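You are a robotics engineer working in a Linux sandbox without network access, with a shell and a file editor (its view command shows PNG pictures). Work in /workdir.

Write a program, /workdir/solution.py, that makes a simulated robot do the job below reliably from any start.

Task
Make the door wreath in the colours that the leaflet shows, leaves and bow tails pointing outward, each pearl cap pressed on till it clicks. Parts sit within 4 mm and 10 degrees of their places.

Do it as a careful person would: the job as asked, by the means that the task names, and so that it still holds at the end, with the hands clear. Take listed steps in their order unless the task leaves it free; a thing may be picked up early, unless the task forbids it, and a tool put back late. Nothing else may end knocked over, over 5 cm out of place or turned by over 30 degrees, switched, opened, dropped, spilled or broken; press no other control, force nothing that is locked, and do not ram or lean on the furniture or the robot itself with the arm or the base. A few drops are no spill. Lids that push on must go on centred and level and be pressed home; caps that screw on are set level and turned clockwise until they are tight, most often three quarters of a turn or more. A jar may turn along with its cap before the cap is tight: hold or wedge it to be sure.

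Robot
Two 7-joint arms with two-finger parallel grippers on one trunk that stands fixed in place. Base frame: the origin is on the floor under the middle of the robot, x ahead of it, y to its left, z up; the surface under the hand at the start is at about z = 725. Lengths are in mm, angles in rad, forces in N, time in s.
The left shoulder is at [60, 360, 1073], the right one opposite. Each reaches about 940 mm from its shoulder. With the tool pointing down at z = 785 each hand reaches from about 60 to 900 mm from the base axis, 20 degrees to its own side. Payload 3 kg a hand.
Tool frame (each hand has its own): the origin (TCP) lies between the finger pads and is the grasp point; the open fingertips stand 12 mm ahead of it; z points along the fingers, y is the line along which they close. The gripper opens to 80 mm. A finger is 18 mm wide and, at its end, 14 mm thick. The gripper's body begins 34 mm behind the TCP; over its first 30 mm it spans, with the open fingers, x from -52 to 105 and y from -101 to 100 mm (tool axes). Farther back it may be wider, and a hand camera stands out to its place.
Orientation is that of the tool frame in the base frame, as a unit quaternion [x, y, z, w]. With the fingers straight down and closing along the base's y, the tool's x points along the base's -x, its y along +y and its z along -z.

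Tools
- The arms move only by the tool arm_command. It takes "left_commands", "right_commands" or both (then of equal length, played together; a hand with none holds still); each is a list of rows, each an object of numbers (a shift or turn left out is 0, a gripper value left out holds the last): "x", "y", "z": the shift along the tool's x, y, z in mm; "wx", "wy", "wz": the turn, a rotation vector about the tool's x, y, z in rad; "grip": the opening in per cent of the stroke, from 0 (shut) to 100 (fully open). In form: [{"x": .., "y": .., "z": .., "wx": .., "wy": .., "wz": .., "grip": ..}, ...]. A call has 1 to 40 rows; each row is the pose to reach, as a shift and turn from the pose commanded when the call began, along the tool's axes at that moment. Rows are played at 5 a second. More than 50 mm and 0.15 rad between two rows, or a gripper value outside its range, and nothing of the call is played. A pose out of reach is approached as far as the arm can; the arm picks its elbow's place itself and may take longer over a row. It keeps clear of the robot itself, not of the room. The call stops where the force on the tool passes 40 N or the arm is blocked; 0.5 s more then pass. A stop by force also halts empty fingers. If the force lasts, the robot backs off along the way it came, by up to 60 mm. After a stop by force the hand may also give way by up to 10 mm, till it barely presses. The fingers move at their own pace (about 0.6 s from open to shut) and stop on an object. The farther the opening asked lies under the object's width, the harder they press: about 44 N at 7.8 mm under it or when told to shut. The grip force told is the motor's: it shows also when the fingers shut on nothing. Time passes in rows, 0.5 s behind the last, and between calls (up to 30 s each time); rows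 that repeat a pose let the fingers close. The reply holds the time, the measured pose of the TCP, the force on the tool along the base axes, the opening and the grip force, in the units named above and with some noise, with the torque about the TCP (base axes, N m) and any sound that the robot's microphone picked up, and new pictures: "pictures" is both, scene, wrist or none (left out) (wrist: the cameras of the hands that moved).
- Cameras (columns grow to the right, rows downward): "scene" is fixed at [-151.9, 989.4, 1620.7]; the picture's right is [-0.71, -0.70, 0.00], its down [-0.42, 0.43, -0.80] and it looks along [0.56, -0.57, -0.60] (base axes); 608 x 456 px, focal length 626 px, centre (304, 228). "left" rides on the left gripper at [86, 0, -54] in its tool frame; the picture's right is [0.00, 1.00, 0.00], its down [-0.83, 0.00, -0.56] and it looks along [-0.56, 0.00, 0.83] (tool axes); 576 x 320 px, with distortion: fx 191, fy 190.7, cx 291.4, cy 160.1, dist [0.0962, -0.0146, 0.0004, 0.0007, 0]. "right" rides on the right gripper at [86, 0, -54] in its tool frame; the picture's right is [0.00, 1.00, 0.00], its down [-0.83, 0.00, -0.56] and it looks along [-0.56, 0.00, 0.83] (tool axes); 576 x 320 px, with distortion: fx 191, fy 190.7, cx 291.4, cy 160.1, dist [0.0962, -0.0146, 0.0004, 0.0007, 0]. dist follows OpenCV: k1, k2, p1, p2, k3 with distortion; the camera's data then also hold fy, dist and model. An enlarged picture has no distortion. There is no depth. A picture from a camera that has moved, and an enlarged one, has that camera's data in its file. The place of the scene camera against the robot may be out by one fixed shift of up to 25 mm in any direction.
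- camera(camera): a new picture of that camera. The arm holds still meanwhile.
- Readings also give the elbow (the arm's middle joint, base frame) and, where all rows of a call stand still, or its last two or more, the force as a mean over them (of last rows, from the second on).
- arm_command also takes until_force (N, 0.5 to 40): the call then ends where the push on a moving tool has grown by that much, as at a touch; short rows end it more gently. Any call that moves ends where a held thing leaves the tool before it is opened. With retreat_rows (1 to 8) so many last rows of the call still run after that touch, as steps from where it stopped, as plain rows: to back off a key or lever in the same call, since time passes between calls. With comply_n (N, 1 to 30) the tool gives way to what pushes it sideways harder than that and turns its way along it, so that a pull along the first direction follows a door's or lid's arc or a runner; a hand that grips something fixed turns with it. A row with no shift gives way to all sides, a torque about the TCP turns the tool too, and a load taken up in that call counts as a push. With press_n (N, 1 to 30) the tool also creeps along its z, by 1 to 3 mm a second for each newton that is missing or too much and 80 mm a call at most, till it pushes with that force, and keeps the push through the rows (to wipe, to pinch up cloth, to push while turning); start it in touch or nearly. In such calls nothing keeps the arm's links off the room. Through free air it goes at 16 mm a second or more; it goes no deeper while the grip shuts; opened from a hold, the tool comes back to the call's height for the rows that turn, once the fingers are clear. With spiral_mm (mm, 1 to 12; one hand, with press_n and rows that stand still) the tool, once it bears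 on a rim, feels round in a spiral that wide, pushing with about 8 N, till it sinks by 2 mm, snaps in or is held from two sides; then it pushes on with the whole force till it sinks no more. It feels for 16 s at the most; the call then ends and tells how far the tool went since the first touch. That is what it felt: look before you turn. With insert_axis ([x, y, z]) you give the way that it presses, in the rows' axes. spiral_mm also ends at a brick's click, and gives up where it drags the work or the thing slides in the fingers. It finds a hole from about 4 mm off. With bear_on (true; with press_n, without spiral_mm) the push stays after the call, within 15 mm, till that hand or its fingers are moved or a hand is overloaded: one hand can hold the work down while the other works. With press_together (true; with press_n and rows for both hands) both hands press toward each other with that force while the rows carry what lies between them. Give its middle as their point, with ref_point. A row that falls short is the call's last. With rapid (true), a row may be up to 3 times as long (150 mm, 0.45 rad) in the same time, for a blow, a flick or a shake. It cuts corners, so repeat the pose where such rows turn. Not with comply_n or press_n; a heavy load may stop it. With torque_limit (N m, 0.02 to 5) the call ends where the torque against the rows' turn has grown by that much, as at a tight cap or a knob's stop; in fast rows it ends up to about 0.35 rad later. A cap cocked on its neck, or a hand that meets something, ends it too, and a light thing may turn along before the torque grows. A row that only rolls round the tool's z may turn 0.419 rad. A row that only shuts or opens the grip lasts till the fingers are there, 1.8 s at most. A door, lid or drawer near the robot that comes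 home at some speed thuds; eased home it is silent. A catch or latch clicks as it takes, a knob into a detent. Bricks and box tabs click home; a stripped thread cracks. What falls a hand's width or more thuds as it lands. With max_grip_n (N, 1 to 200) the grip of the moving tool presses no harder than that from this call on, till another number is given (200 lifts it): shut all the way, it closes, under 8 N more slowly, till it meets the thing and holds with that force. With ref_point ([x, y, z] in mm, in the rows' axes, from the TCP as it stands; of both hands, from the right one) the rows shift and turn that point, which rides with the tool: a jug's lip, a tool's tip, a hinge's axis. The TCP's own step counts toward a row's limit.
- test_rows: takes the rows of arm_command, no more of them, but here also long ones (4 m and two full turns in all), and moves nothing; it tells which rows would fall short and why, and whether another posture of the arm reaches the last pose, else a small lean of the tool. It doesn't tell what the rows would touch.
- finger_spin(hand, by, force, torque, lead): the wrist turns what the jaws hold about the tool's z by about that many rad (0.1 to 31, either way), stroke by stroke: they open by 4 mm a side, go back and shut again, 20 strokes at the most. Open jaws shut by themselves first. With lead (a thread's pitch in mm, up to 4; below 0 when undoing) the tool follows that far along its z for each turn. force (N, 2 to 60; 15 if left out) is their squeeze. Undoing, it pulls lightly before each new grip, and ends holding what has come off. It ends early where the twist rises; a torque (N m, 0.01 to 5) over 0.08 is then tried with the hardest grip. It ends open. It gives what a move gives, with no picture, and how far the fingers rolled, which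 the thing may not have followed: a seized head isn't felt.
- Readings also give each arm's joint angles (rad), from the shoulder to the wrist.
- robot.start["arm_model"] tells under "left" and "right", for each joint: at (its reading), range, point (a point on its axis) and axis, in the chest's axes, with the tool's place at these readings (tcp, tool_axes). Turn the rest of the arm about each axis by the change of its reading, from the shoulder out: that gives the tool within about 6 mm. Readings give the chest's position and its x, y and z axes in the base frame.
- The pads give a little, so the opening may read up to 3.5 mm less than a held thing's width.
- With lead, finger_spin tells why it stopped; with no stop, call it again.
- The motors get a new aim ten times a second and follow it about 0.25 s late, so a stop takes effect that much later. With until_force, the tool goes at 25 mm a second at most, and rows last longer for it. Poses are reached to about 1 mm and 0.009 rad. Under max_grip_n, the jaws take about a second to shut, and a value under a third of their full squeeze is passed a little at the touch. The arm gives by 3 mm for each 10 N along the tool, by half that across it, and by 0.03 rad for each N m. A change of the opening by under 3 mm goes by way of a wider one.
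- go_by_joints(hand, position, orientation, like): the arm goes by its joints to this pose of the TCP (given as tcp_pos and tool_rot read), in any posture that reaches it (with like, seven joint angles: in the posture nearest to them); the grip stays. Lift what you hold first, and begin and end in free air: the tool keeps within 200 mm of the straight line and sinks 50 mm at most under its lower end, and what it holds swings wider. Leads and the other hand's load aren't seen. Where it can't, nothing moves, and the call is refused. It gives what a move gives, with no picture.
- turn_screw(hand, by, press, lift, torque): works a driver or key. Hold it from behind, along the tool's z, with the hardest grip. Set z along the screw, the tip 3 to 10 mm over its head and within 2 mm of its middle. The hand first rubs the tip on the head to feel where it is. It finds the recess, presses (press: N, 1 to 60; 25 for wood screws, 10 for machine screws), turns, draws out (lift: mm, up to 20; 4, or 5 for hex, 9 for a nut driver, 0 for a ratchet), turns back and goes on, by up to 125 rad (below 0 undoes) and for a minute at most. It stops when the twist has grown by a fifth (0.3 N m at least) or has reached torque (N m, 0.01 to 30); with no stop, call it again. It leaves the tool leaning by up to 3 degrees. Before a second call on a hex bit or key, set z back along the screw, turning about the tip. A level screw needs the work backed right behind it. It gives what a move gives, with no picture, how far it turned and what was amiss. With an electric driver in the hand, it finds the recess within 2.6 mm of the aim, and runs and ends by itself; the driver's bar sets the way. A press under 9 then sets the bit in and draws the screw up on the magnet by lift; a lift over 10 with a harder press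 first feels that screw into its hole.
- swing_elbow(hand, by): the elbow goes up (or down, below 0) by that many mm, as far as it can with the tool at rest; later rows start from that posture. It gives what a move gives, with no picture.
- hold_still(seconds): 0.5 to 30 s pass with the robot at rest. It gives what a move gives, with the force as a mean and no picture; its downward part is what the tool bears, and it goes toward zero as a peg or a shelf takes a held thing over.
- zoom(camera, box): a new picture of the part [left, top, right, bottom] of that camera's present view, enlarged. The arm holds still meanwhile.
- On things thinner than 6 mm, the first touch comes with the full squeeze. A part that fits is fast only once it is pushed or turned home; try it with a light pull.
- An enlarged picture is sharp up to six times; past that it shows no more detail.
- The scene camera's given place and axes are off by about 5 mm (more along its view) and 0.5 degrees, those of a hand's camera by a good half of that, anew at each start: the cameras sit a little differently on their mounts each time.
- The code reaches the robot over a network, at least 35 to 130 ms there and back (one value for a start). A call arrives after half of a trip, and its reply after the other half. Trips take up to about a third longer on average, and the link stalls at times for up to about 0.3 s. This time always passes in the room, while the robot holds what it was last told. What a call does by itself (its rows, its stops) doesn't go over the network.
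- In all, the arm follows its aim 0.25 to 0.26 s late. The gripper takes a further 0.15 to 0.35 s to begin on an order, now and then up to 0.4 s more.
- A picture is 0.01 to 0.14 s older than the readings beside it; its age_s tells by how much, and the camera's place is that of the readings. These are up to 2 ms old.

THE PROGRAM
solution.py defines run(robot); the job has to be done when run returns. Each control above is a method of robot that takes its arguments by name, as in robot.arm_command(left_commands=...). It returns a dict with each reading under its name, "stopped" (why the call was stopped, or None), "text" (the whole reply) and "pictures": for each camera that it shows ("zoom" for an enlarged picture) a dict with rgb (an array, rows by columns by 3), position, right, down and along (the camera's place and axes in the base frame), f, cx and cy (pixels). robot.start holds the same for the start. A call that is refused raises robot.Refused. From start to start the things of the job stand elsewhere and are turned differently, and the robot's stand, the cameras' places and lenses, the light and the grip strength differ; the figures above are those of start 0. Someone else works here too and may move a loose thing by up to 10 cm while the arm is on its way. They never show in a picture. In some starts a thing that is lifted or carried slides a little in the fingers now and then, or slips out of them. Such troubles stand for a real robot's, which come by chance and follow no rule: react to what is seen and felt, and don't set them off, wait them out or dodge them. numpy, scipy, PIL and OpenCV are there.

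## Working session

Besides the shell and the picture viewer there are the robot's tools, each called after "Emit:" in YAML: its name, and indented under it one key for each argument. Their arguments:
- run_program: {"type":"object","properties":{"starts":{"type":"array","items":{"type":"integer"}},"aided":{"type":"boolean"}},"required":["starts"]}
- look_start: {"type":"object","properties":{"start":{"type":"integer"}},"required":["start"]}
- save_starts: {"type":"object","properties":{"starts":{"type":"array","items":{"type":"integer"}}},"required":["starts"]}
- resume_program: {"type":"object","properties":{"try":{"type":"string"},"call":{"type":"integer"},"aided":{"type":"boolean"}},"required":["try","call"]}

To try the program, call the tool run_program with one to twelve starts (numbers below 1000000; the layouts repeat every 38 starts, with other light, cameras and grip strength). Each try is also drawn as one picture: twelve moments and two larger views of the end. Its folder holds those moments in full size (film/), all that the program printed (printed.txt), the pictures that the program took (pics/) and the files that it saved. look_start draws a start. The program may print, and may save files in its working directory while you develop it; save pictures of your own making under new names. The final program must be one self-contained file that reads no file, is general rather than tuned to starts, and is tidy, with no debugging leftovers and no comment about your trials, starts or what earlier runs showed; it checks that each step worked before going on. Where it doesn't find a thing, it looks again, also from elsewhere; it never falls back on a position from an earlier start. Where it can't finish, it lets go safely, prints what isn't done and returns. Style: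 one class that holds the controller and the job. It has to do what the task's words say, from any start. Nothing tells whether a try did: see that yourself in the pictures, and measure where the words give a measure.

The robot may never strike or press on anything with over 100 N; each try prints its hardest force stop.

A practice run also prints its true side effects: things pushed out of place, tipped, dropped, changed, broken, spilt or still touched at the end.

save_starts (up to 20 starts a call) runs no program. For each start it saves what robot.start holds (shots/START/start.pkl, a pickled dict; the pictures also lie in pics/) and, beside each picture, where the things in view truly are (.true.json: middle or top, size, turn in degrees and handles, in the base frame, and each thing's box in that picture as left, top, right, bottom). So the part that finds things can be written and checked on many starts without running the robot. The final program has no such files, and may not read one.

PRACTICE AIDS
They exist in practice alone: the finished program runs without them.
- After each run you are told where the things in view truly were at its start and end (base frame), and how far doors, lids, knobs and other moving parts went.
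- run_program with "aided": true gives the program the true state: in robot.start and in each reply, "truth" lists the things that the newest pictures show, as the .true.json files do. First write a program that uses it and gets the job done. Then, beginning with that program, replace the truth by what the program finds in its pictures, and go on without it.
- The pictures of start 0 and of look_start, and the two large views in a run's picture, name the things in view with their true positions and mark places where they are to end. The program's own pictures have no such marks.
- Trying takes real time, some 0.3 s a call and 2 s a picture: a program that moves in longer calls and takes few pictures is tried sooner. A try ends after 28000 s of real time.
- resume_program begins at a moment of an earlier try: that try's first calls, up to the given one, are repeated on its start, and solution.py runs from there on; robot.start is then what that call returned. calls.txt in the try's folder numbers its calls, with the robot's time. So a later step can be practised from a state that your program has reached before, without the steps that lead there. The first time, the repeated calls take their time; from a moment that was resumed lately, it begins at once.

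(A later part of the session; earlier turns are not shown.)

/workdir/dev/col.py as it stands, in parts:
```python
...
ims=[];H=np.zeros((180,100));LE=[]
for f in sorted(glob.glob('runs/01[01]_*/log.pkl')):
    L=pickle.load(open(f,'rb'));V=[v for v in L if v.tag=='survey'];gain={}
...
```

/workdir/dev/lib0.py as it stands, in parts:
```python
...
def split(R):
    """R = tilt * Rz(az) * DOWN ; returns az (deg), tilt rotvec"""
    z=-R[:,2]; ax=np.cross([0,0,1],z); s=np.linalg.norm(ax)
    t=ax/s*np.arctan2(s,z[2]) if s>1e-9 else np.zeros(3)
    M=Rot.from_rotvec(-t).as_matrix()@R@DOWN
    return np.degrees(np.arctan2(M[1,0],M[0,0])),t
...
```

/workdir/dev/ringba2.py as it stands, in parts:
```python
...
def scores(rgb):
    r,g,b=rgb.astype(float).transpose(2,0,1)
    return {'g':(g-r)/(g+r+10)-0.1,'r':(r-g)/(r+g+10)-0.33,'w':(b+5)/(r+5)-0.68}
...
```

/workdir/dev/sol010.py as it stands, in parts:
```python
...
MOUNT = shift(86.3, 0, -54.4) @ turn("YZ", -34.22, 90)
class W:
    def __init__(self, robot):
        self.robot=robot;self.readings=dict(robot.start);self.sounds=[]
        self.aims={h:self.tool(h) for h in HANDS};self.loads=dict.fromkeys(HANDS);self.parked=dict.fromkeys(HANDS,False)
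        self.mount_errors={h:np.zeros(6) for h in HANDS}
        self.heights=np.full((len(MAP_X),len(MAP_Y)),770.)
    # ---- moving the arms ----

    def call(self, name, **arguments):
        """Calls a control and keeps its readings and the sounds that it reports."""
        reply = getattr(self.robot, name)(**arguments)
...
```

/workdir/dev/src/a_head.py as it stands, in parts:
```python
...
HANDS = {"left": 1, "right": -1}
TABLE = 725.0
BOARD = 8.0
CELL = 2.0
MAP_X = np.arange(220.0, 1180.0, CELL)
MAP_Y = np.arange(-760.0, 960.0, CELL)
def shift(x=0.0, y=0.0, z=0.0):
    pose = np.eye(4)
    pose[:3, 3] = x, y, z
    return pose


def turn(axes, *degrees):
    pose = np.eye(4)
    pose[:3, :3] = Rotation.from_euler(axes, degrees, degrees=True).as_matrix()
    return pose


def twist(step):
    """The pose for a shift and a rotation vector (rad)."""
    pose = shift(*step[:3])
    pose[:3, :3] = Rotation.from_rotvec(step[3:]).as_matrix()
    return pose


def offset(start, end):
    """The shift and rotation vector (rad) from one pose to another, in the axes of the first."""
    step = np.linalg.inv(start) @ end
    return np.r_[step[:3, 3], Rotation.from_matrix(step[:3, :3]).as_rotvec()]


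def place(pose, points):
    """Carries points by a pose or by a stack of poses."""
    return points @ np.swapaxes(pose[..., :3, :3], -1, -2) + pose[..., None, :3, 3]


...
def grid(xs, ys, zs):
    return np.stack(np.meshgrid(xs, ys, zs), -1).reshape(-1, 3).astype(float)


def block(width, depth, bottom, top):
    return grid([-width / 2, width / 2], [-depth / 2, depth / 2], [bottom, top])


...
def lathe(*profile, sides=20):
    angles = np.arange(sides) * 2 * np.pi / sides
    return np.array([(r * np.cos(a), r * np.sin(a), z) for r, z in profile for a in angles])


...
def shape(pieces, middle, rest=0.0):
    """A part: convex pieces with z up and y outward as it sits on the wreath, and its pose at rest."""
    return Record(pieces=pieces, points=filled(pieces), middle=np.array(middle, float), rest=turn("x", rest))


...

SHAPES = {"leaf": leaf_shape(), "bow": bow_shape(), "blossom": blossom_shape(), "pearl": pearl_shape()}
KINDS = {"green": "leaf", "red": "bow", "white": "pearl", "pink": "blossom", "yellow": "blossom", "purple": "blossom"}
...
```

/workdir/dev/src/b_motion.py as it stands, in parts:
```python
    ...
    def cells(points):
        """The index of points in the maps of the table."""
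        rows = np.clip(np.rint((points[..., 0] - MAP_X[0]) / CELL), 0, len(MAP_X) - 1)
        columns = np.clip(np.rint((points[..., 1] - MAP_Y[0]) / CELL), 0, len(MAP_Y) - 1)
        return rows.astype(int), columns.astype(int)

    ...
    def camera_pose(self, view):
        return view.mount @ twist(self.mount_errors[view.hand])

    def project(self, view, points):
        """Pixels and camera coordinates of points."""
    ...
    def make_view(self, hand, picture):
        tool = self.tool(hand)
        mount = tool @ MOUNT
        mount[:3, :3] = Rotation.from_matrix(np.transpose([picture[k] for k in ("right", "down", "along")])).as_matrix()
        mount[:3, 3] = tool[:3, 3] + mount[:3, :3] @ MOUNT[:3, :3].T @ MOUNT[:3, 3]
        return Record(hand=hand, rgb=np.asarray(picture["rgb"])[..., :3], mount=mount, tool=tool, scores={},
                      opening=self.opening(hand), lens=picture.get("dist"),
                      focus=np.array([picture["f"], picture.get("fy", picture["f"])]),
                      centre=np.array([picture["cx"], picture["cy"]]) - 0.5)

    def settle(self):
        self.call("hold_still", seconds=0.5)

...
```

View /workdir/dev/m1.png

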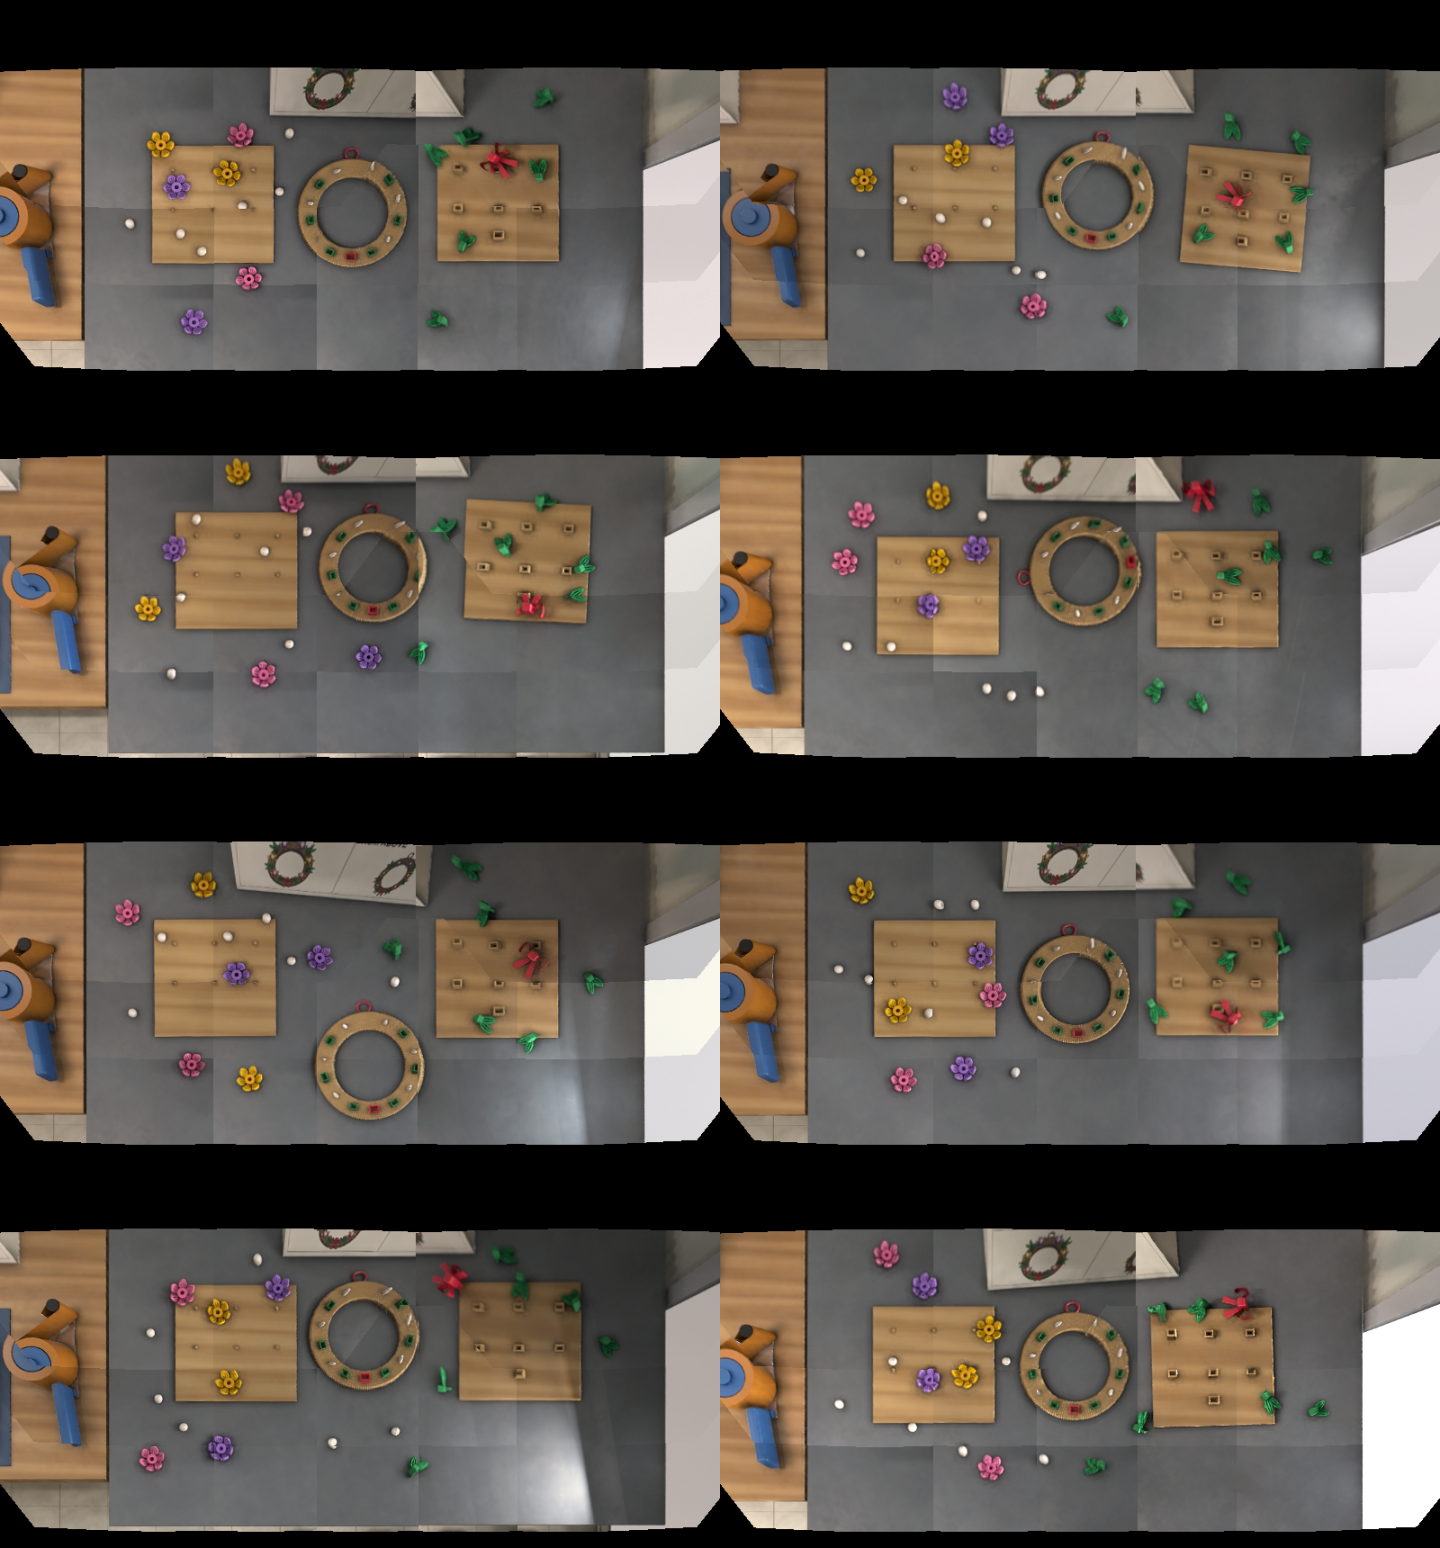

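View /workdir/dev/m2.png

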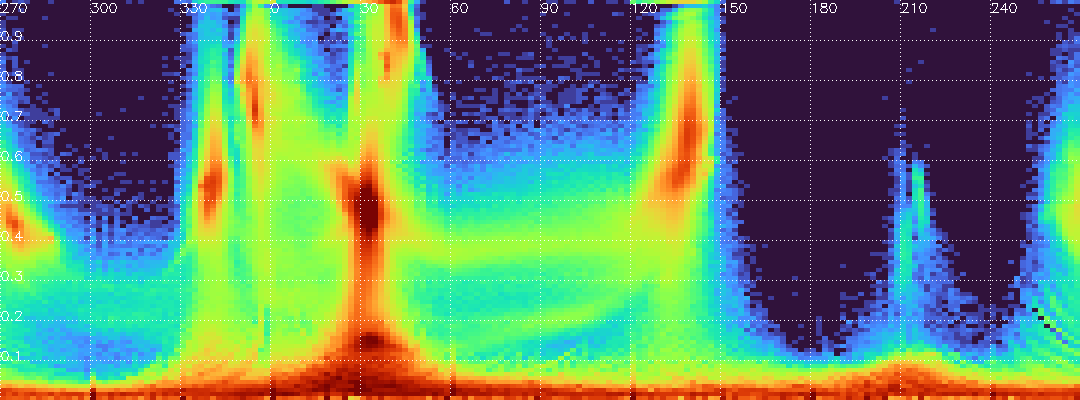

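```bash
cd /workdir/dev/src; python3 - <<'E'
s=open('a_head.py').read()
s=s.replace('''SHAPES = {"leaf"''','''def finger_pieces(opening):
    half = opening / 2
    pad = grid([-9.5, 9.5], [half - 0.5, half + 16.5], [-7, 12])
    stem = np.r_[grid([-9.5, 9.5], [half + 2, half + 17], [-7]), grid([-11, 11], [half + 4, half + 28], [-23, -34])]
    return [pad, stem, pad * [1, -1, 1], stem * [1, -1, 1], block(44, 200, -45, -34)]


def fitting(step):
    """The pose on the ring of a socket or peg, counted from the bow's socket, with y outward."""
    return turn("z", step * 360 / 14) @ shift(0, 100, 0)


def ring_bodies():
    """The sockets and pegs as (convex piece, colour), with the ring's origin on the table."""
    bodies = [(place(fitting(0), block(21, 15, 14, 25.5)), "red")]
    bodies += [(place(fitting(step), block(16.3, 12.5, 14, 25.3)), "green") for step in SOCKETS]
    for step in PEGS:
        bodies.append((place(fitting(step), lathe((4.1, 14), (4.1, 24.5), (3.6, 25), sides=12)), "white"))
        bodies.append((place(fitting(step), lathe((3, 24), (3, 30.7), (2.2, 31.5), sides=12)), "white"))
    return bodies


SOCKETS = (1, -1, 3, -3, 5, -5)
PEGS = (2, -2, 4, -4, 6, -6)
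SEAT_HEIGHTS = {"leaf": 25.4, "bow": 25.8, "blossom": 13.8, "pearl": 24.9}
HUES = {"green": (95, 175, 0.28), "purple": (243, 305, 0.2), "pink": (315, 347.5, 0.26), "red": (348, 364, 0.36),
        "yellow": (32, 60, 0.72), "wood": (18, 50, 0.28)}
LEAFLET = Record(width=430.0, length=310.0, lean=30.0)
SHAPES = {"leaf"''')
open('a_head.py','w').write(s)
E
cat > c_vision.py <<'E'
    # ---- finding outlines ----

    def score(self, view, colour):
        """How much each pixel looks like a colour; the step at the outline of such a thing is about 1."""
        if colour not in view.scores:
            rgb = cv2.GaussianBlur(view.rgb.astype(np.float32), (0, 0), 0.6) * self.white_balance[view.hand] + 3
            if colour == "white":
                view.scores[colour] = np.log(rgb.min(-1) + 10) / np.float32(0.45)
            else:
                hue, saturation, _ = cv2.split(cv2.cvtColor(rgb.astype(np.float32), cv2.COLOR_RGB2HSV))
                low, high, least = HUES[colour]
                inside = (high - low) / 2 - np.abs((hue - (low + high) / 2 + 180) % 360 - 180)
                view.scores[colour] = np.clip(0.5 + np.minimum(inside / 4, (saturation - least) / 0.16), 0, 1)
        return view.scores[colour].astype(np.float32)

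    @staticmethod
    def sample(image, pixels):
        flat = np.asarray(pixels, np.float32).reshape(-1, pixels.shape[-2], 2)
        values = cv2.remap(image, flat, None, cv2.INTER_LINEAR, borderMode=cv2.BORDER_REPLICATE)
        return values.reshape(pixels.shape[:-1] + image.shape[2:])

    def cover(self, view, hand_pieces=()):
        """The pixels hidden by the fingers and by what they hold."""
        hidden = np.zeros(view.rgb.shape[:2], np.uint8)
        for piece in finger_pieces(view.opening) + list(hand_pieces):
            pixels = self.project(view, place(view.tool, piece))[0]
            cv2.fillConvexPoly(hidden, cv2.convexHull(np.clip(pixels, -2e4, 2e4).astype(np.int32)), 1)
        return cv2.dilate(hidden, np.ones((9, 9), np.uint8)) > 0

    def outline(self, view, bodies):
        """Points on the visible outline of coloured convex pieces: place, normal in the picture and colour."""
        hulls = []
        for piece, colour in bodies:
            pixels, seen = self.project(view, piece)
            if seen[:, 2].min() > 15 and (pixels.max(0) > 0).all() and (pixels.min(0) < view.rgb.shape[1::-1]).all():
                order = cv2.convexHull(pixels.astype(np.float32), returnPoints=False)[:, 0]
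                hulls.append((np.linalg.norm(seen.mean(0)), piece[order], pixels[order], list(KINDS).index(colour) + 1))
        labels = np.zeros(view.rgb.shape[:2], np.uint8)
        rows = [np.zeros((0, 8))]
        for _, corners, pixels, label in sorted(hulls, key=lambda hull: -hull[0]):
            cv2.fillConvexPoly(labels, np.rint(pixels * 8).astype(np.int32), label, shift=3)
            corners = np.c_[corners, pixels]
            sides = np.roll(corners, -1, 0) - corners
            lengths = np.linalg.norm(sides[:, 3:], axis=1) + 1e-9
            along = np.arange(0, lengths.sum(), 4.0)
            side = np.searchsorted(np.cumsum(lengths), along)
            share = 1 - (np.cumsum(lengths)[side] - along) / lengths[side]
            normals = sides[side][:, [4, 3]] * [1, -1] / lengths[side, None]
            rows.append(np.c_[corners[side] + share[:, None] * sides[side], normals, np.full(len(side), label)])
        rows = np.concatenate(rows)
        rows = rows[((rows[:, 3:5] > 5) & (rows[:, 3:5] < np.array(labels.shape[::-1]) - 6)).all(1)]
        inner, outer = (tuple(np.rint(rows[:, 3:5] + k * rows[:, 5:7]).astype(int).T[::-1]) for k in (-1.5, 2.5))
        rows = rows[(labels[inner] == rows[:, 7]) & (labels[outer] != rows[:, 7]) & ~view.hidden[outer]]
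        return rows[:, :3], rows[:, 5:7], rows[:, 7].astype(int) - 1

    def edges(self, view, bodies, reach):
        """Looks across a predicted outline for the real one: the gaps in mm, and the directions they lie in."""
        points, normals, labels = self.outline(view, bodies)
        if not len(points):
            return Record(points=points, ways=points, gaps=np.zeros(0), found=np.zeros(0, bool))
        pixels, seen = self.project(view, points)
        ways = np.c_[normals, -(normals * seen[:, :2]).sum(1) / seen[:, 2]] * view.focus[0] / seen[:, 2:]
        scale = np.linalg.norm(ways, axis=1)
        span = int(max(3, reach * np.median(scale)))
        window = int(np.clip(0.6 * np.median(scale), 2, 5))
        probes = pixels[:, None] + np.arange(-span - window, span + window + 1)[:, None] * normals[:, None]
        profiles = np.zeros(probes.shape[:2])
        for label in set(labels):
            profiles[labels == label] = self.sample(self.score(view, list(KINDS)[label]), probes[labels == label])
        kernel = np.linspace(1, 0.4, window)
        steps = ndimage.correlate1d(profiles, np.r_[kernel[::-1], 0, -kernel] / kernel.sum())[:, window:-window]
        steps[self.sample(view.hidden.astype(np.float32), probes[:, window:-window]) > 0] = 0
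        worth = np.tanh(steps) * (1 - 0.3 * np.abs(np.linspace(-1, 1, 2 * span + 1)))
        best = np.clip(worth.argmax(1), 1, 2 * span - 1)
        before, peak, after = (steps[np.arange(len(best)), best + k] for k in (-1, 0, 1))
        nudge = np.clip(0.5 * (after - before) / np.maximum(2 * peak - before - after, 1e-6), -1, 1)
        return Record(points=points, ways=ways / scale[:, None] @ self.camera_pose(view)[:3, :3].T,
                      gaps=(best - span + nudge) / scale, found=peak > 0.25)

    @staticmethod
    def leverage(edges, pose):
        """How the gaps close per shift and turn about the axes of a pose."""
        ways = edges.ways @ pose[:3, :3]
        return np.c_[ways, np.cross(place(np.linalg.inv(pose), edges.points), ways)]

    @staticmethod
    def robust_step(rows, gaps, scale, spread, prior):
        """The step that closes most of the gaps, held to a prior step with some spread."""
        step = np.zeros(len(spread))
        for _ in range(4):
            weights = 1 / (1 + ((gaps - rows @ step) / scale) ** 2) / (3 * scale) ** 2
            step = np.linalg.solve(rows.T * weights @ rows + np.diag(spread ** -2.0),
                                   rows.T * weights @ gaps + prior / spread ** 2)
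        return step

    def align(self, views, bodies, pose, spread, reach=5.0):
        """Fits the pose of coloured pieces to pictures; gives it and the share of the outline that matches."""
        start, spread = pose, np.r_[spread[:3], np.radians(spread[3:])]
        for reach in np.r_[np.geomspace(reach, 1.5, 5), 1.5, 1.5]:
            placed = [(place(pose, piece), colour) for piece, colour in bodies]
            edges = [self.edges(view, placed, reach) for view in views]
            rows = np.concatenate([self.leverage(e, pose)[e.found] for e in edges])
            gaps = np.concatenate([e.gaps[e.found] for e in edges])
            pose = pose @ twist(self.robust_step(rows, gaps, reach / 4, spread, offset(pose, start)))
        shares = [(e.found & (np.abs(e.gaps) < 0.7)).sum() / max(len(e.gaps), 25) for e in edges]
        return pose, (min(shares) + np.mean(shares)) / 2

    @staticmethod
    def bodies(colour, pose=np.eye(4)):
        return [(place(pose, piece), colour) for piece in SHAPES[KINDS[colour]].pieces]

    def rough_poses(self, views, colour, point):
        """The few poses, out of all the ways a part can lie, in which it stays best within its colour's patches."""
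        form = SHAPES[KINDS[colour]]
        corners = np.concatenate(form.pieces) - form.middle
        chosen = [0]
        for _ in range(60):
            chosen.append(np.linalg.norm(corners[:, None] - corners[chosen], axis=2).min(1).argmax())
        corners = corners[chosen]
        leans = [(0, 0), (-23, 0), (-50, 0), (25, 0), (90, 0), (-110, 0), (-165, 0), (145, 0)]
        leans += [(pitch, side * roll) for pitch, roll in ((-15, 35), (20, 60), (20, 90), (0, 135)) for side in (-1, 1)]
        yaws = range(0, 60 if form is SHAPES["blossom"] else 360, 20)
        poses = np.array([shift(*point) @ (turn("ZXY", 3 * yaw * (lean != (0, 0)), *lean) @ turn("z", own) if len(yaws) == 3
                                           else turn("ZXY", yaw, *lean))
                          for lean in leans for yaw in (range(0, 120, 20) if len(yaws) == 3 else yaws)
                          for own in (yaws if len(yaws) == 3 else [0])])
        fields = []
        for view in views:
            patch = cv2.morphologyEx((self.score(view, colour) > 0.5).astype(np.uint8), cv2.MORPH_CLOSE, np.ones((5, 5)))
            patch = ndimage.binary_fill_holes(cv2.morphologyEx(patch, cv2.MORPH_OPEN, np.ones((3, 3)))) | view.hidden
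            away = cv2.GaussianBlur(ndimage.distance_transform_edt(~patch).astype(np.float32), (0, 0), 1.5)
            fields.append(np.dstack([away, np.gradient(away, axis=1), np.gradient(away, axis=0)]))
        for iteration in range(14):
            rows, gaps = [], []
            arms = corners @ poses[:, :3, :3].transpose(0, 2, 1)
            for view, field in zip(views, fields):
                pixels, seen = self.project(view, arms + poses[:, None, :3, 3])
                values = self.sample(field, pixels)
                ways = -values[..., 1:] @ self.camera_pose(view)[:3, :2].T
                rows.append(np.concatenate([ways, np.cross(arms, ways) / 20 * (iteration > 1)], 2))
                beyond = np.maximum(-pixels, pixels - field.shape[1::-1]).max(-1) > 0
                gaps.append(values[..., 0] * seen[..., 2] / view.focus[0] + 0.5 * beyond)
            rows, gaps = np.concatenate(rows, 1), np.concatenate(gaps, 1)
            weighted = rows.transpose(0, 2, 1) / (1 + (gaps[:, None] / 5) ** 2)
            step = np.linalg.solve(weighted @ rows + np.eye(6), weighted @ gaps[..., None])[..., 0]
            poses[:, :3, :3] = Rotation.from_rotvec(step[:, 3:] / 20).as_matrix() @ poses[:, :3, :3]
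            poses[:, :3, 3] += step[:, :3]
        misfit = np.log1p(gaps).mean(1) + 0.02 * np.maximum(np.linalg.norm(poses[:, :3, 3] - point, axis=1) - 18, 0)
        best = []
        for pose in poses[np.argsort(misfit)[:60]]:
            cloud = place(pose, corners)
            if all(np.linalg.norm(cloud[:, None] - place(other, corners), axis=2).min(1).mean() > 3.2 for other in best):
                best.append(pose)
        return [pose @ shift(*-form.middle) for pose in best[:4]]

    def fit_part(self, views, colour, point):
        """The pose of a loose part near a point, and how well it matches the pictures."""
        free = np.array([20, 20, 20, 30, 30, 30.0])
        if colour != "white":
            fits = [self.align(views, self.bodies(colour), pose, free) for pose in self.rough_poses(views, colour, point)]
            return max(fits, key=lambda fit: fit[1])
        centred = shift(*-SHAPES["pearl"].middle)
        pose = shift(*point)
        for reach in (9, 4):
            pose, share = self.align(views, self.bodies(colour, centred), pose, [20, 20, 20, 0.01, 0.01, 0.01], reach)
        leaning = [self.align(views, self.bodies(colour, centred), pose @ turn("ZX", yaw, lean), [5, 5, 5, 20, 20, 0.01], 2)
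                   for lean, yaws in ((25, range(0, 360, 120)), (85, range(0, 360, 45))) for yaw in yaws]
        other, other_share = max(leaning, key=lambda fit: fit[1])
        return (other @ centred, other_share) if other_share > share + 0.06 else (pose @ centred, share)

    def calibrate(self, views):
        """Fits the ring's pose and both cameras' places on their hands to pictures of the bare ring."""
        spread = np.r_[20, 20, 3, 1e-4, 1e-4, 0.1, np.tile([3, 3, 3, 0.01, 0.01, 0.01], 2)]
        start = self.ring
        for reach in (9, 7, 5, 4, 3, 2, 1.5, 1.5, 1.5):
            bodies = [(place(self.ring, piece), colour) for piece, colour in ring_bodies()]
            rows, gaps, shares = [], [], []
            for view in views:
                edges = self.edges(view, bodies, reach)
                camera = -self.leverage(edges, self.camera_pose(view))
                rows.append(np.hstack([self.leverage(edges, self.ring)]
                                      + [camera * (hand == view.hand) for hand in HANDS])[edges.found])
                gaps.append(edges.gaps[edges.found])
                shares.append((np.abs(gaps[-1]) < 0.7).sum() / max(len(edges.gaps), 25))
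            prior = np.r_[offset(self.ring, start), -np.concatenate([self.mount_errors[hand] for hand in HANDS])]
            step = self.robust_step(np.concatenate(rows), np.concatenate(gaps), reach / 4, spread, prior)
            self.ring = self.ring @ twist(step[:6])
            for hand, change in zip(HANDS, step[6:].reshape(2, 6)):
                self.mount_errors[hand] = self.mount_errors[hand] + change
        return float(np.median(shares))

    # ---- the map of the table ----

    def balance_colours(self):
        """Takes the grey of the table as each camera's white."""
        for hand in HANDS:
            pixels = [view.rgb[:200, 100:-100].reshape(-1, 3) for view in self.overviews.values() if view.hand == hand]
            pixels = np.concatenate(pixels).astype(float)
            grey = np.median(pixels[np.ptp(pixels, axis=1) < 0.25 * pixels.max(1)], 0)
            self.white_balance[hand] = (grey.mean() / grey).astype(np.float32)
        for view in self.overviews.values():
            view.scores.clear()

    def draw_layers(self):
        """Maps of the table from above, each cell from the nearest picture: colours, spots and brightness slopes."""
        ground = np.stack(np.meshgrid(MAP_X, MAP_Y, [TABLE + BOARD], indexing="ij"), -1)[:, :, 0]
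        nearest = np.full(ground.shape[:2], np.inf)
        self.layers = {}
        for view in self.overviews.values():
            pixels, seen = self.project(view, ground)
            layers = {colour: self.sample(self.score(view, colour), pixels) for colour in HUES}
            light = self.sample(self.score(view, "white"), pixels)
            coloured = np.max([layers[colour] for colour in HUES], 0)
            disc = cv2.getStructuringElement(cv2.MORPH_ELLIPSE, (19, 19))
            layers["white"] = cv2.morphologyEx(light, cv2.MORPH_TOPHAT, disc) * (1 - coloured)
            layers["dark"] = cv2.morphologyEx(light, cv2.MORPH_BLACKHAT, disc[::2, ::2]) * layers["wood"]
            layers["rise_x"], layers["rise_y"] = np.gradient(cv2.GaussianBlur(light, (0, 0), 1.0))
            shown = (seen[..., 2] > 0) & (np.abs(pixels[..., 0] - 288) < 280) & (np.abs(pixels[..., 1] - 105) < 100)
            shown &= self.sample(view.hidden.astype(np.float32), pixels) == 0
            distance = np.where(shown, np.linalg.norm(seen, axis=-1), np.inf)
            better = distance < nearest
            nearest[better] = distance[better]
            for name, layer in layers.items():
                self.layers.setdefault(name, np.zeros_like(layer))[better] = layer[better]
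        self.seen = np.isfinite(nearest)

    def find_ring(self):
        """The ring's pose from the map: a wooden band round a hole, turned so that the sockets' colours match."""
        radius = np.hypot(*np.mgrid[-62:63, -62:63]) * CELL
        band, hole = (radius > 82) & (radius < 118), radius < 74
        wood = np.max([self.layers[colour] for colour in HUES], 0)
        match = cv2.filter2D(wood, -1, (band / band.sum() - hole / hole.sum()).astype(np.float32))
        row, column = np.unravel_index(match.argmax(), match.shape)
        if match.max() < 0.5:
            return None
        poses = np.array([shift(MAP_X[row], MAP_Y[column], TABLE) @ turn("z", yaw) for yaw in range(360)])
        spots = self.cells(place(poses, np.array([fitting(step)[:3, 3] for step in (0,) + SOCKETS])))
        red, green = (cv2.GaussianBlur(self.layers[colour], (0, 0), 3)[spots] for colour in ("red", "green"))
        return poses[(3 * red[:, 0] + green[:, 1:].sum(1)).argmax()]

    def find_line(self, rise, length, centres, yaws):
        """The pose (x across, y along) of the straight line on which the brightness rises most."""
        rise = cv2.GaussianBlur(np.clip(rise, -0.25, 0.25), (0, 0), 1.0)
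        line = grid([0], np.linspace(-length / 2, length / 2, 60), [0])
        fits = []
        for yaw in yaws:
            strength = rise[self.cells(centres[:, None] + place(turn("z", yaw), line))].mean(1)
            fits.append((strength.max(), shift(*centres[strength.argmax()]) @ turn("z", yaw)))
        strength, pose = max(fits, key=lambda fit: fit[0])
        return pose if strength > 0.06 else None

    def find_backdrop(self):
        """Finds the foot of the leaflet and the wall at the table's right end."""
        self.leaflet = self.find_line(self.layers["rise_x"], LEAFLET.width,
                                      grid(np.arange(700, 1020, 2), np.arange(-150, 300, 6), [TABLE]), range(-16, 17))
        self.wall = self.find_line(-self.layers["rise_y"], 400, grid([500], np.arange(-740, -420, 2), [TABLE]),
                                   range(-105, -74))

    def loose_patches(self, colour):
        """Where things of a colour lie on the map, away from the wreath and the leaflet: (middle, mask) pairs."""
        if colour == "white":
            mask, least, most = self.layers[colour] > 0.8, 130, 750
        else:
            mask, least, most = cv2.morphologyEx(self.layers[colour], cv2.MORPH_CLOSE, np.ones((3, 3))) > 0.5, 260, 9000
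        labels, _ = ndimage.label(mask & self.open_ground(colour))
        patches = []
        for index, box in enumerate(ndimage.find_objects(labels), 1):
            if least <= (labels[box] == index).sum() * CELL ** 2 <= most:
                rows, columns = np.nonzero(labels == index)
                if max(np.ptp(rows), np.ptp(columns)) * CELL < (50 if colour == "white" else 160):
                    middle = np.array([MAP_X[rows].mean(), MAP_Y[columns].mean(), TABLE + 12])
                    patches.append(Record(colour=colour, point=middle, cells=(rows, columns), pose=None))
        return patches

    def open_ground(self, colour):
        """The cells in which a patch of this colour is neither part of the wreath nor a picture on the leaflet."""
        own = np.zeros(self.seen.shape, np.uint8)
        hanger = (place(turn("z", 180) @ shift(0, 132, 0), block(34, 30, 0, 1)), "red")
        for piece, piece_colour in self.wreath_bodies() + [hanger]:
            if piece_colour == colour:
                corners = np.transpose(self.cells(place(self.ring, piece))[::-1]).astype(np.int32)
                cv2.fillConvexPoly(own, cv2.convexHull(corners), 1)
        own = ndimage.binary_dilation(own, iterations=6)
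        return ~own & (self.backdrop_heights(0) < TABLE + 1)

    def wreath_bodies(self):
        """The fittings and the parts on them, in the ring's frame."""
        return ring_bodies() + [body for part in self.seated for body in self.bodies(part.colour, part.seat)]

    def backdrop_heights(self, margin):
        """The height map of the leaflet and the walls; where they haven't been found, of where they could be."""
        ground = np.stack(np.meshgrid(MAP_X, MAP_Y, [TABLE], indexing="ij"), -1)[:, :, 0]
        heights = np.full(ground.shape[:2], TABLE)
        if self.leaflet is None:
            heights[ground[..., 0] > 800] = 2000
        else:
            behind, aside, _ = place(np.linalg.inv(self.leaflet), ground).transpose(2, 0, 1)
            slope = np.clip((behind + margin) / np.tan(np.radians(LEAFLET.lean)), 0, LEAFLET.length)
            heights += slope * (np.abs(aside) < LEAFLET.width / 2 + 10 + 2 * margin)
            heights[behind > 170] = 2000
        wall = shift(0, -480) @ turn("z", -90) if self.wall is None else self.wall
        heights[place(np.linalg.inv(wall), ground)[..., 0] > -margin] = 2000
        return heights

    def board_heights(self):
        """The height map of the wooden boards and the sockets on them."""
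        ground = np.stack(np.meshgrid(MAP_X, MAP_Y, indexing="ij"), -1)
        wood = (self.layers["wood"] > 0.5) & (self.layers["yellow"] < 0.3)
        wood &= np.linalg.norm(ground - self.ring[:2, 3], axis=-1) > 126
        wood = cv2.morphologyEx(wood.astype(np.uint8), cv2.MORPH_OPEN, np.ones((7, 7)))
        boards = np.zeros(wood.shape, np.uint8)
        for contour in cv2.findContours(wood, cv2.RETR_EXTERNAL, cv2.CHAIN_APPROX_SIMPLE)[0]:
            if cv2.contourArea(contour) * CELL ** 2 > 15000:
                cv2.fillConvexPoly(boards, np.rint(cv2.boxPoints(cv2.minAreaRect(contour))).astype(np.int32), 1)
        parts = np.max([self.layers[colour] for colour in KINDS if colour != "white"], 0)
        holes = (cv2.blur(self.layers["dark"], (3, 3)) > 0.8) & (cv2.blur(parts, (7, 7)) < 0.15)
        holes &= ndimage.binary_erosion(boards, iterations=8)
        return TABLE + BOARD * boards + 10.0 * ndimage.binary_dilation(holes, np.ones((3, 3)), iterations=3)
E
python3 - <<'E'
s=open('b_motion.py').read()
s=s.replace('''        return Record(hand=hand, rgb=np.asarray(picture["rgb"])[..., :3], mount=mount, tool=tool, scores={},''','''        view = Record(hand=hand, rgb=np.asarray(picture["rgb"])[..., :3], mount=mount, tool=tool, scores={},''')
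s=s.replace('''picture["cy"]]) - 0.5)
''','''picture["cy"]]) - 0.5)
        view.hidden = self.cover(view)
        return view
''')
open('b_motion.py','w').write(s)
E
cat > ../off.py <<'E'
import sys,pickle,glob,time,types
import numpy as np,cv2
np.set_printoptions(suppress=True,precision=2,linewidth=200)
src=open('dev/src/a_head.py').read()+'\nclass W:\n'+open('dev/src/b_motion.py').read()+'\n'+open('dev/src/c_vision.py').read()
S=types.ModuleType('S');exec(compile(src,'src','exec'),S.__dict__)
def load(f):
    L=pickle.load(open(f,'rb'));w=S.W();w.mount_errors={h:np.zeros(6) for h in S.HANDS};w.white_balance={};w.seated=[]
    for v in L: v.hidden=w.cover(v)
    w.overviews={i:v for i,v in enumerate(L) if v.tag=='survey'};w.balance_colours();w.draw_layers();w.ring=w.find_ring();w.find_backdrop()
    return w,L
def show(w,v,bodies,reach=1.5):
    im=v.rgb.copy();e=w.edges(v,bodies,reach)
    for p,f,g in zip(w.project(v,e.points)[0],e.found,e.gaps): cv2.circle(im,tuple(int(round(x)) for x in p),1,(0,255,255) if f and abs(g)<.7 else (255,0,255),-1)
    return im
def save(ims,cols,name='dev/m1.png',k=1):
    ims=[cv2.resize(i,(int(576*k),int(320*k)),interpolation=cv2.INTER_AREA) if k else i for i in ims]
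    while len(ims)%cols: ims.append(ims[0]*0)
    cv2.imwrite(name,np.vstack([np.hstack(ims[i:i+cols]) for i in range(0,len(ims),cols)])[:,:,::-1])
def yaw(T): return round(float(np.degrees(np.arctan2(T[1,0],T[0,0]))),2)
FILES=sorted(glob.glob('runs/01[01]_*/log.pkl'))
E
cat > ../t_map.py <<'E'
import sys;sys.path.insert(0,'dev')
from off import *
ims=[]
for f in FILES:
    t=time.time();w,L=load(f);r0=w.ring;t1=time.time();q=w.calibrate([v for v in L if v.tag=='ring']);t2=time.time();w.draw_layers();w.find_backdrop()
    P={c:w.loose_patches(c) for c in S.KINDS}
    print(f[5:-8],r0[:2,3],yaw(r0),w.ring[:3,3],yaw(w.ring),round(q,2),*[(w.mount_errors[h]*[1,1,1,57,57,57]).round(1) for h in S.HANDS],'|',w.leaflet[:2,3],yaw(w.leaflet),w.wall[1,3],yaw(w.wall),[len(p) for p in P.values()],round(t1-t,1),round(t2-t1,1))
    im=np.zeros(w.seen.shape+(3,),np.uint8);B=w.board_heights();im[B>726]=(90,70,40);im[B>734]=(200,160,90);im[w.backdrop_heights(0)>726]=(70,70,70);im[w.layers['white']>.8]=(0,120,255)
    for c,col in zip(S.KINDS,[(0,200,0),(255,0,0),(255,255,255),(255,120,180),(255,220,0),(160,80,255)]):
        for p in P[c]: im[p.cells]=col
    ims.append(im[::-1,::-1][90:-30,60:-40]);pickle.dump((w.ring,w.mount_errors),open(f[:-7]+'cal.pkl','wb'))
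save([cv2.resize(i,None,fx=.75,fy=.75,interpolation=cv2.INTER_AREA) for i in ims],3,k=0)
E
cd /workdir; python3 dev/t_map.py
```

```text
010_start20 [642.  30.] 90.0 [644.04  31.14 724.78] 89.95 0.81 [ 1.2 -1.2  3.1  0.1  0.2 -0.2] [-0.7  1.1 -1.8  0.   0.1  0.1] | [818. -54.] -1.0 -608.0 -90.0 [6, 1, 7, 2, 2, 2] 4.5 0.9
010_start23 [524.  34.] 105.0 [529.46  31.27 725.23] 103.16 0.8 [-1.3  2.   0.4 -0.2 -0.3  0.1] [ 0.7  0.1  5.5  0.  -0.   0. ] | [892.  12.] 0.0 -610.0 -90.0 [6, 1, 13, 2, 2, 2] 3.8 0.8
010_start5 [648.  34.] 92.0 [649.88  33.35 725.11] 90.92 0.83 [-0.  -0.8 -0.1 -0.1 -0.1  0.3] [ 2.3  0.5  4.3  0.3 -0.  -0. ] | [838.  72.] 1.0 -608.0 -90.0 [6, 1, 8, 2, 2, 2] 3.2 0.9
011_start1 [626. 138.] 90.0 [629.29 135.97 725.07] 89.73 0.83 [ 0.2  2.9  6.3  0.5 -0.  -0.4] [ 0.7 -0.2 -1.7 -0.   0.3  0.2] | [842. 114.] 0.0 -510.0 -90.0 [6, 1, 11, 2, 2, 2] 3.2 0.8
011_start11 [664.  82.] 83.0 [664.1   77.38 725.07] 81.63 0.82 [-2.5  1.2 -4.   0.1  0.   0.2] [ 2.3 -1.4  1.3  0.3 -0.2 -0.2] | [844.  78.] 0.0 -558.0 -90.0 [6, 1, 12, 2, 2, 2] 3.1 0.9
011_start19 [696.  92.] 90.0 [701.42  86.94 725.15] 88.37 0.84 [ 0.   2.7 -1.6 -0.3 -0.2  0.3] [-1.3 -2.2  7.3  0.1 -0.4 -0. ] | [896.  78.] 0.0 -558.0 -90.0 [6, 1, 9, 2, 2, 2] 3.1 0.8
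011_start27 [688. 112.] -172.0 [691.52 108.11 724.93] -174.24 0.79 [-1.5  0.9  4.7  0.2 -0.1 -0.1] [-0.3  0.4 -4.5  0.3  0.1  0.1] | [848. 114.] -1.0 -508.0 -90.0 [6, 1, 8, 2, 2, 2] 3.2 0.8
011_start30 [450. 100.] 96.0 [451.22  98.24 726.03] 95.72 0.82 [-0.  -0.1 -0.2 -0.2  0.  -0.1] [ 0.8  0.7  6.1 -0.2  0.1  0.1] | [828. 186.] -5.0 -510.0 -90.0 [6, 1, 9, 2, 2, 2] 3.2 0.9
011_start34 [618. 130.] 94.0 [623.3  132.29 724.64] 93.76 0.77 [ 3.9  1.   0.4 -0.2 -0.1  0.1] [-1.2 -3.5 -0.2 -0.2  0.3  0.2] | [844.  78.] 0.0 -508.0 -90.0 [6, 1, 10, 2, 2, 2] 3.0 0.8
011_start35 [710. 112.] 92.0 [714.44 111.38 724.74] 91.34 0.83 [ 1.6  1.5 -1.3 -0.1  0.   0.1] [ 1.3 -0.9  1.6  0.3  0.1  0. ] | [892.  78.] 0.0 -558.0 -90.0 [6, 1, 8, 2, 2, 2] 3.1 0.8
011_start9 [642. 130.] 90.0 [643.88 131.09 725.14] 90.01 0.83 [ 0.   0.9 -2.4 -0.1  0.2 -0.1] [ 1.4  1.6  0.8 -0.1 -0.  -0.1] | [830. 126.] 4.0 -510.0 -90.0 [6, 1, 9, 2, 2, 2] 3.1 0.8
```

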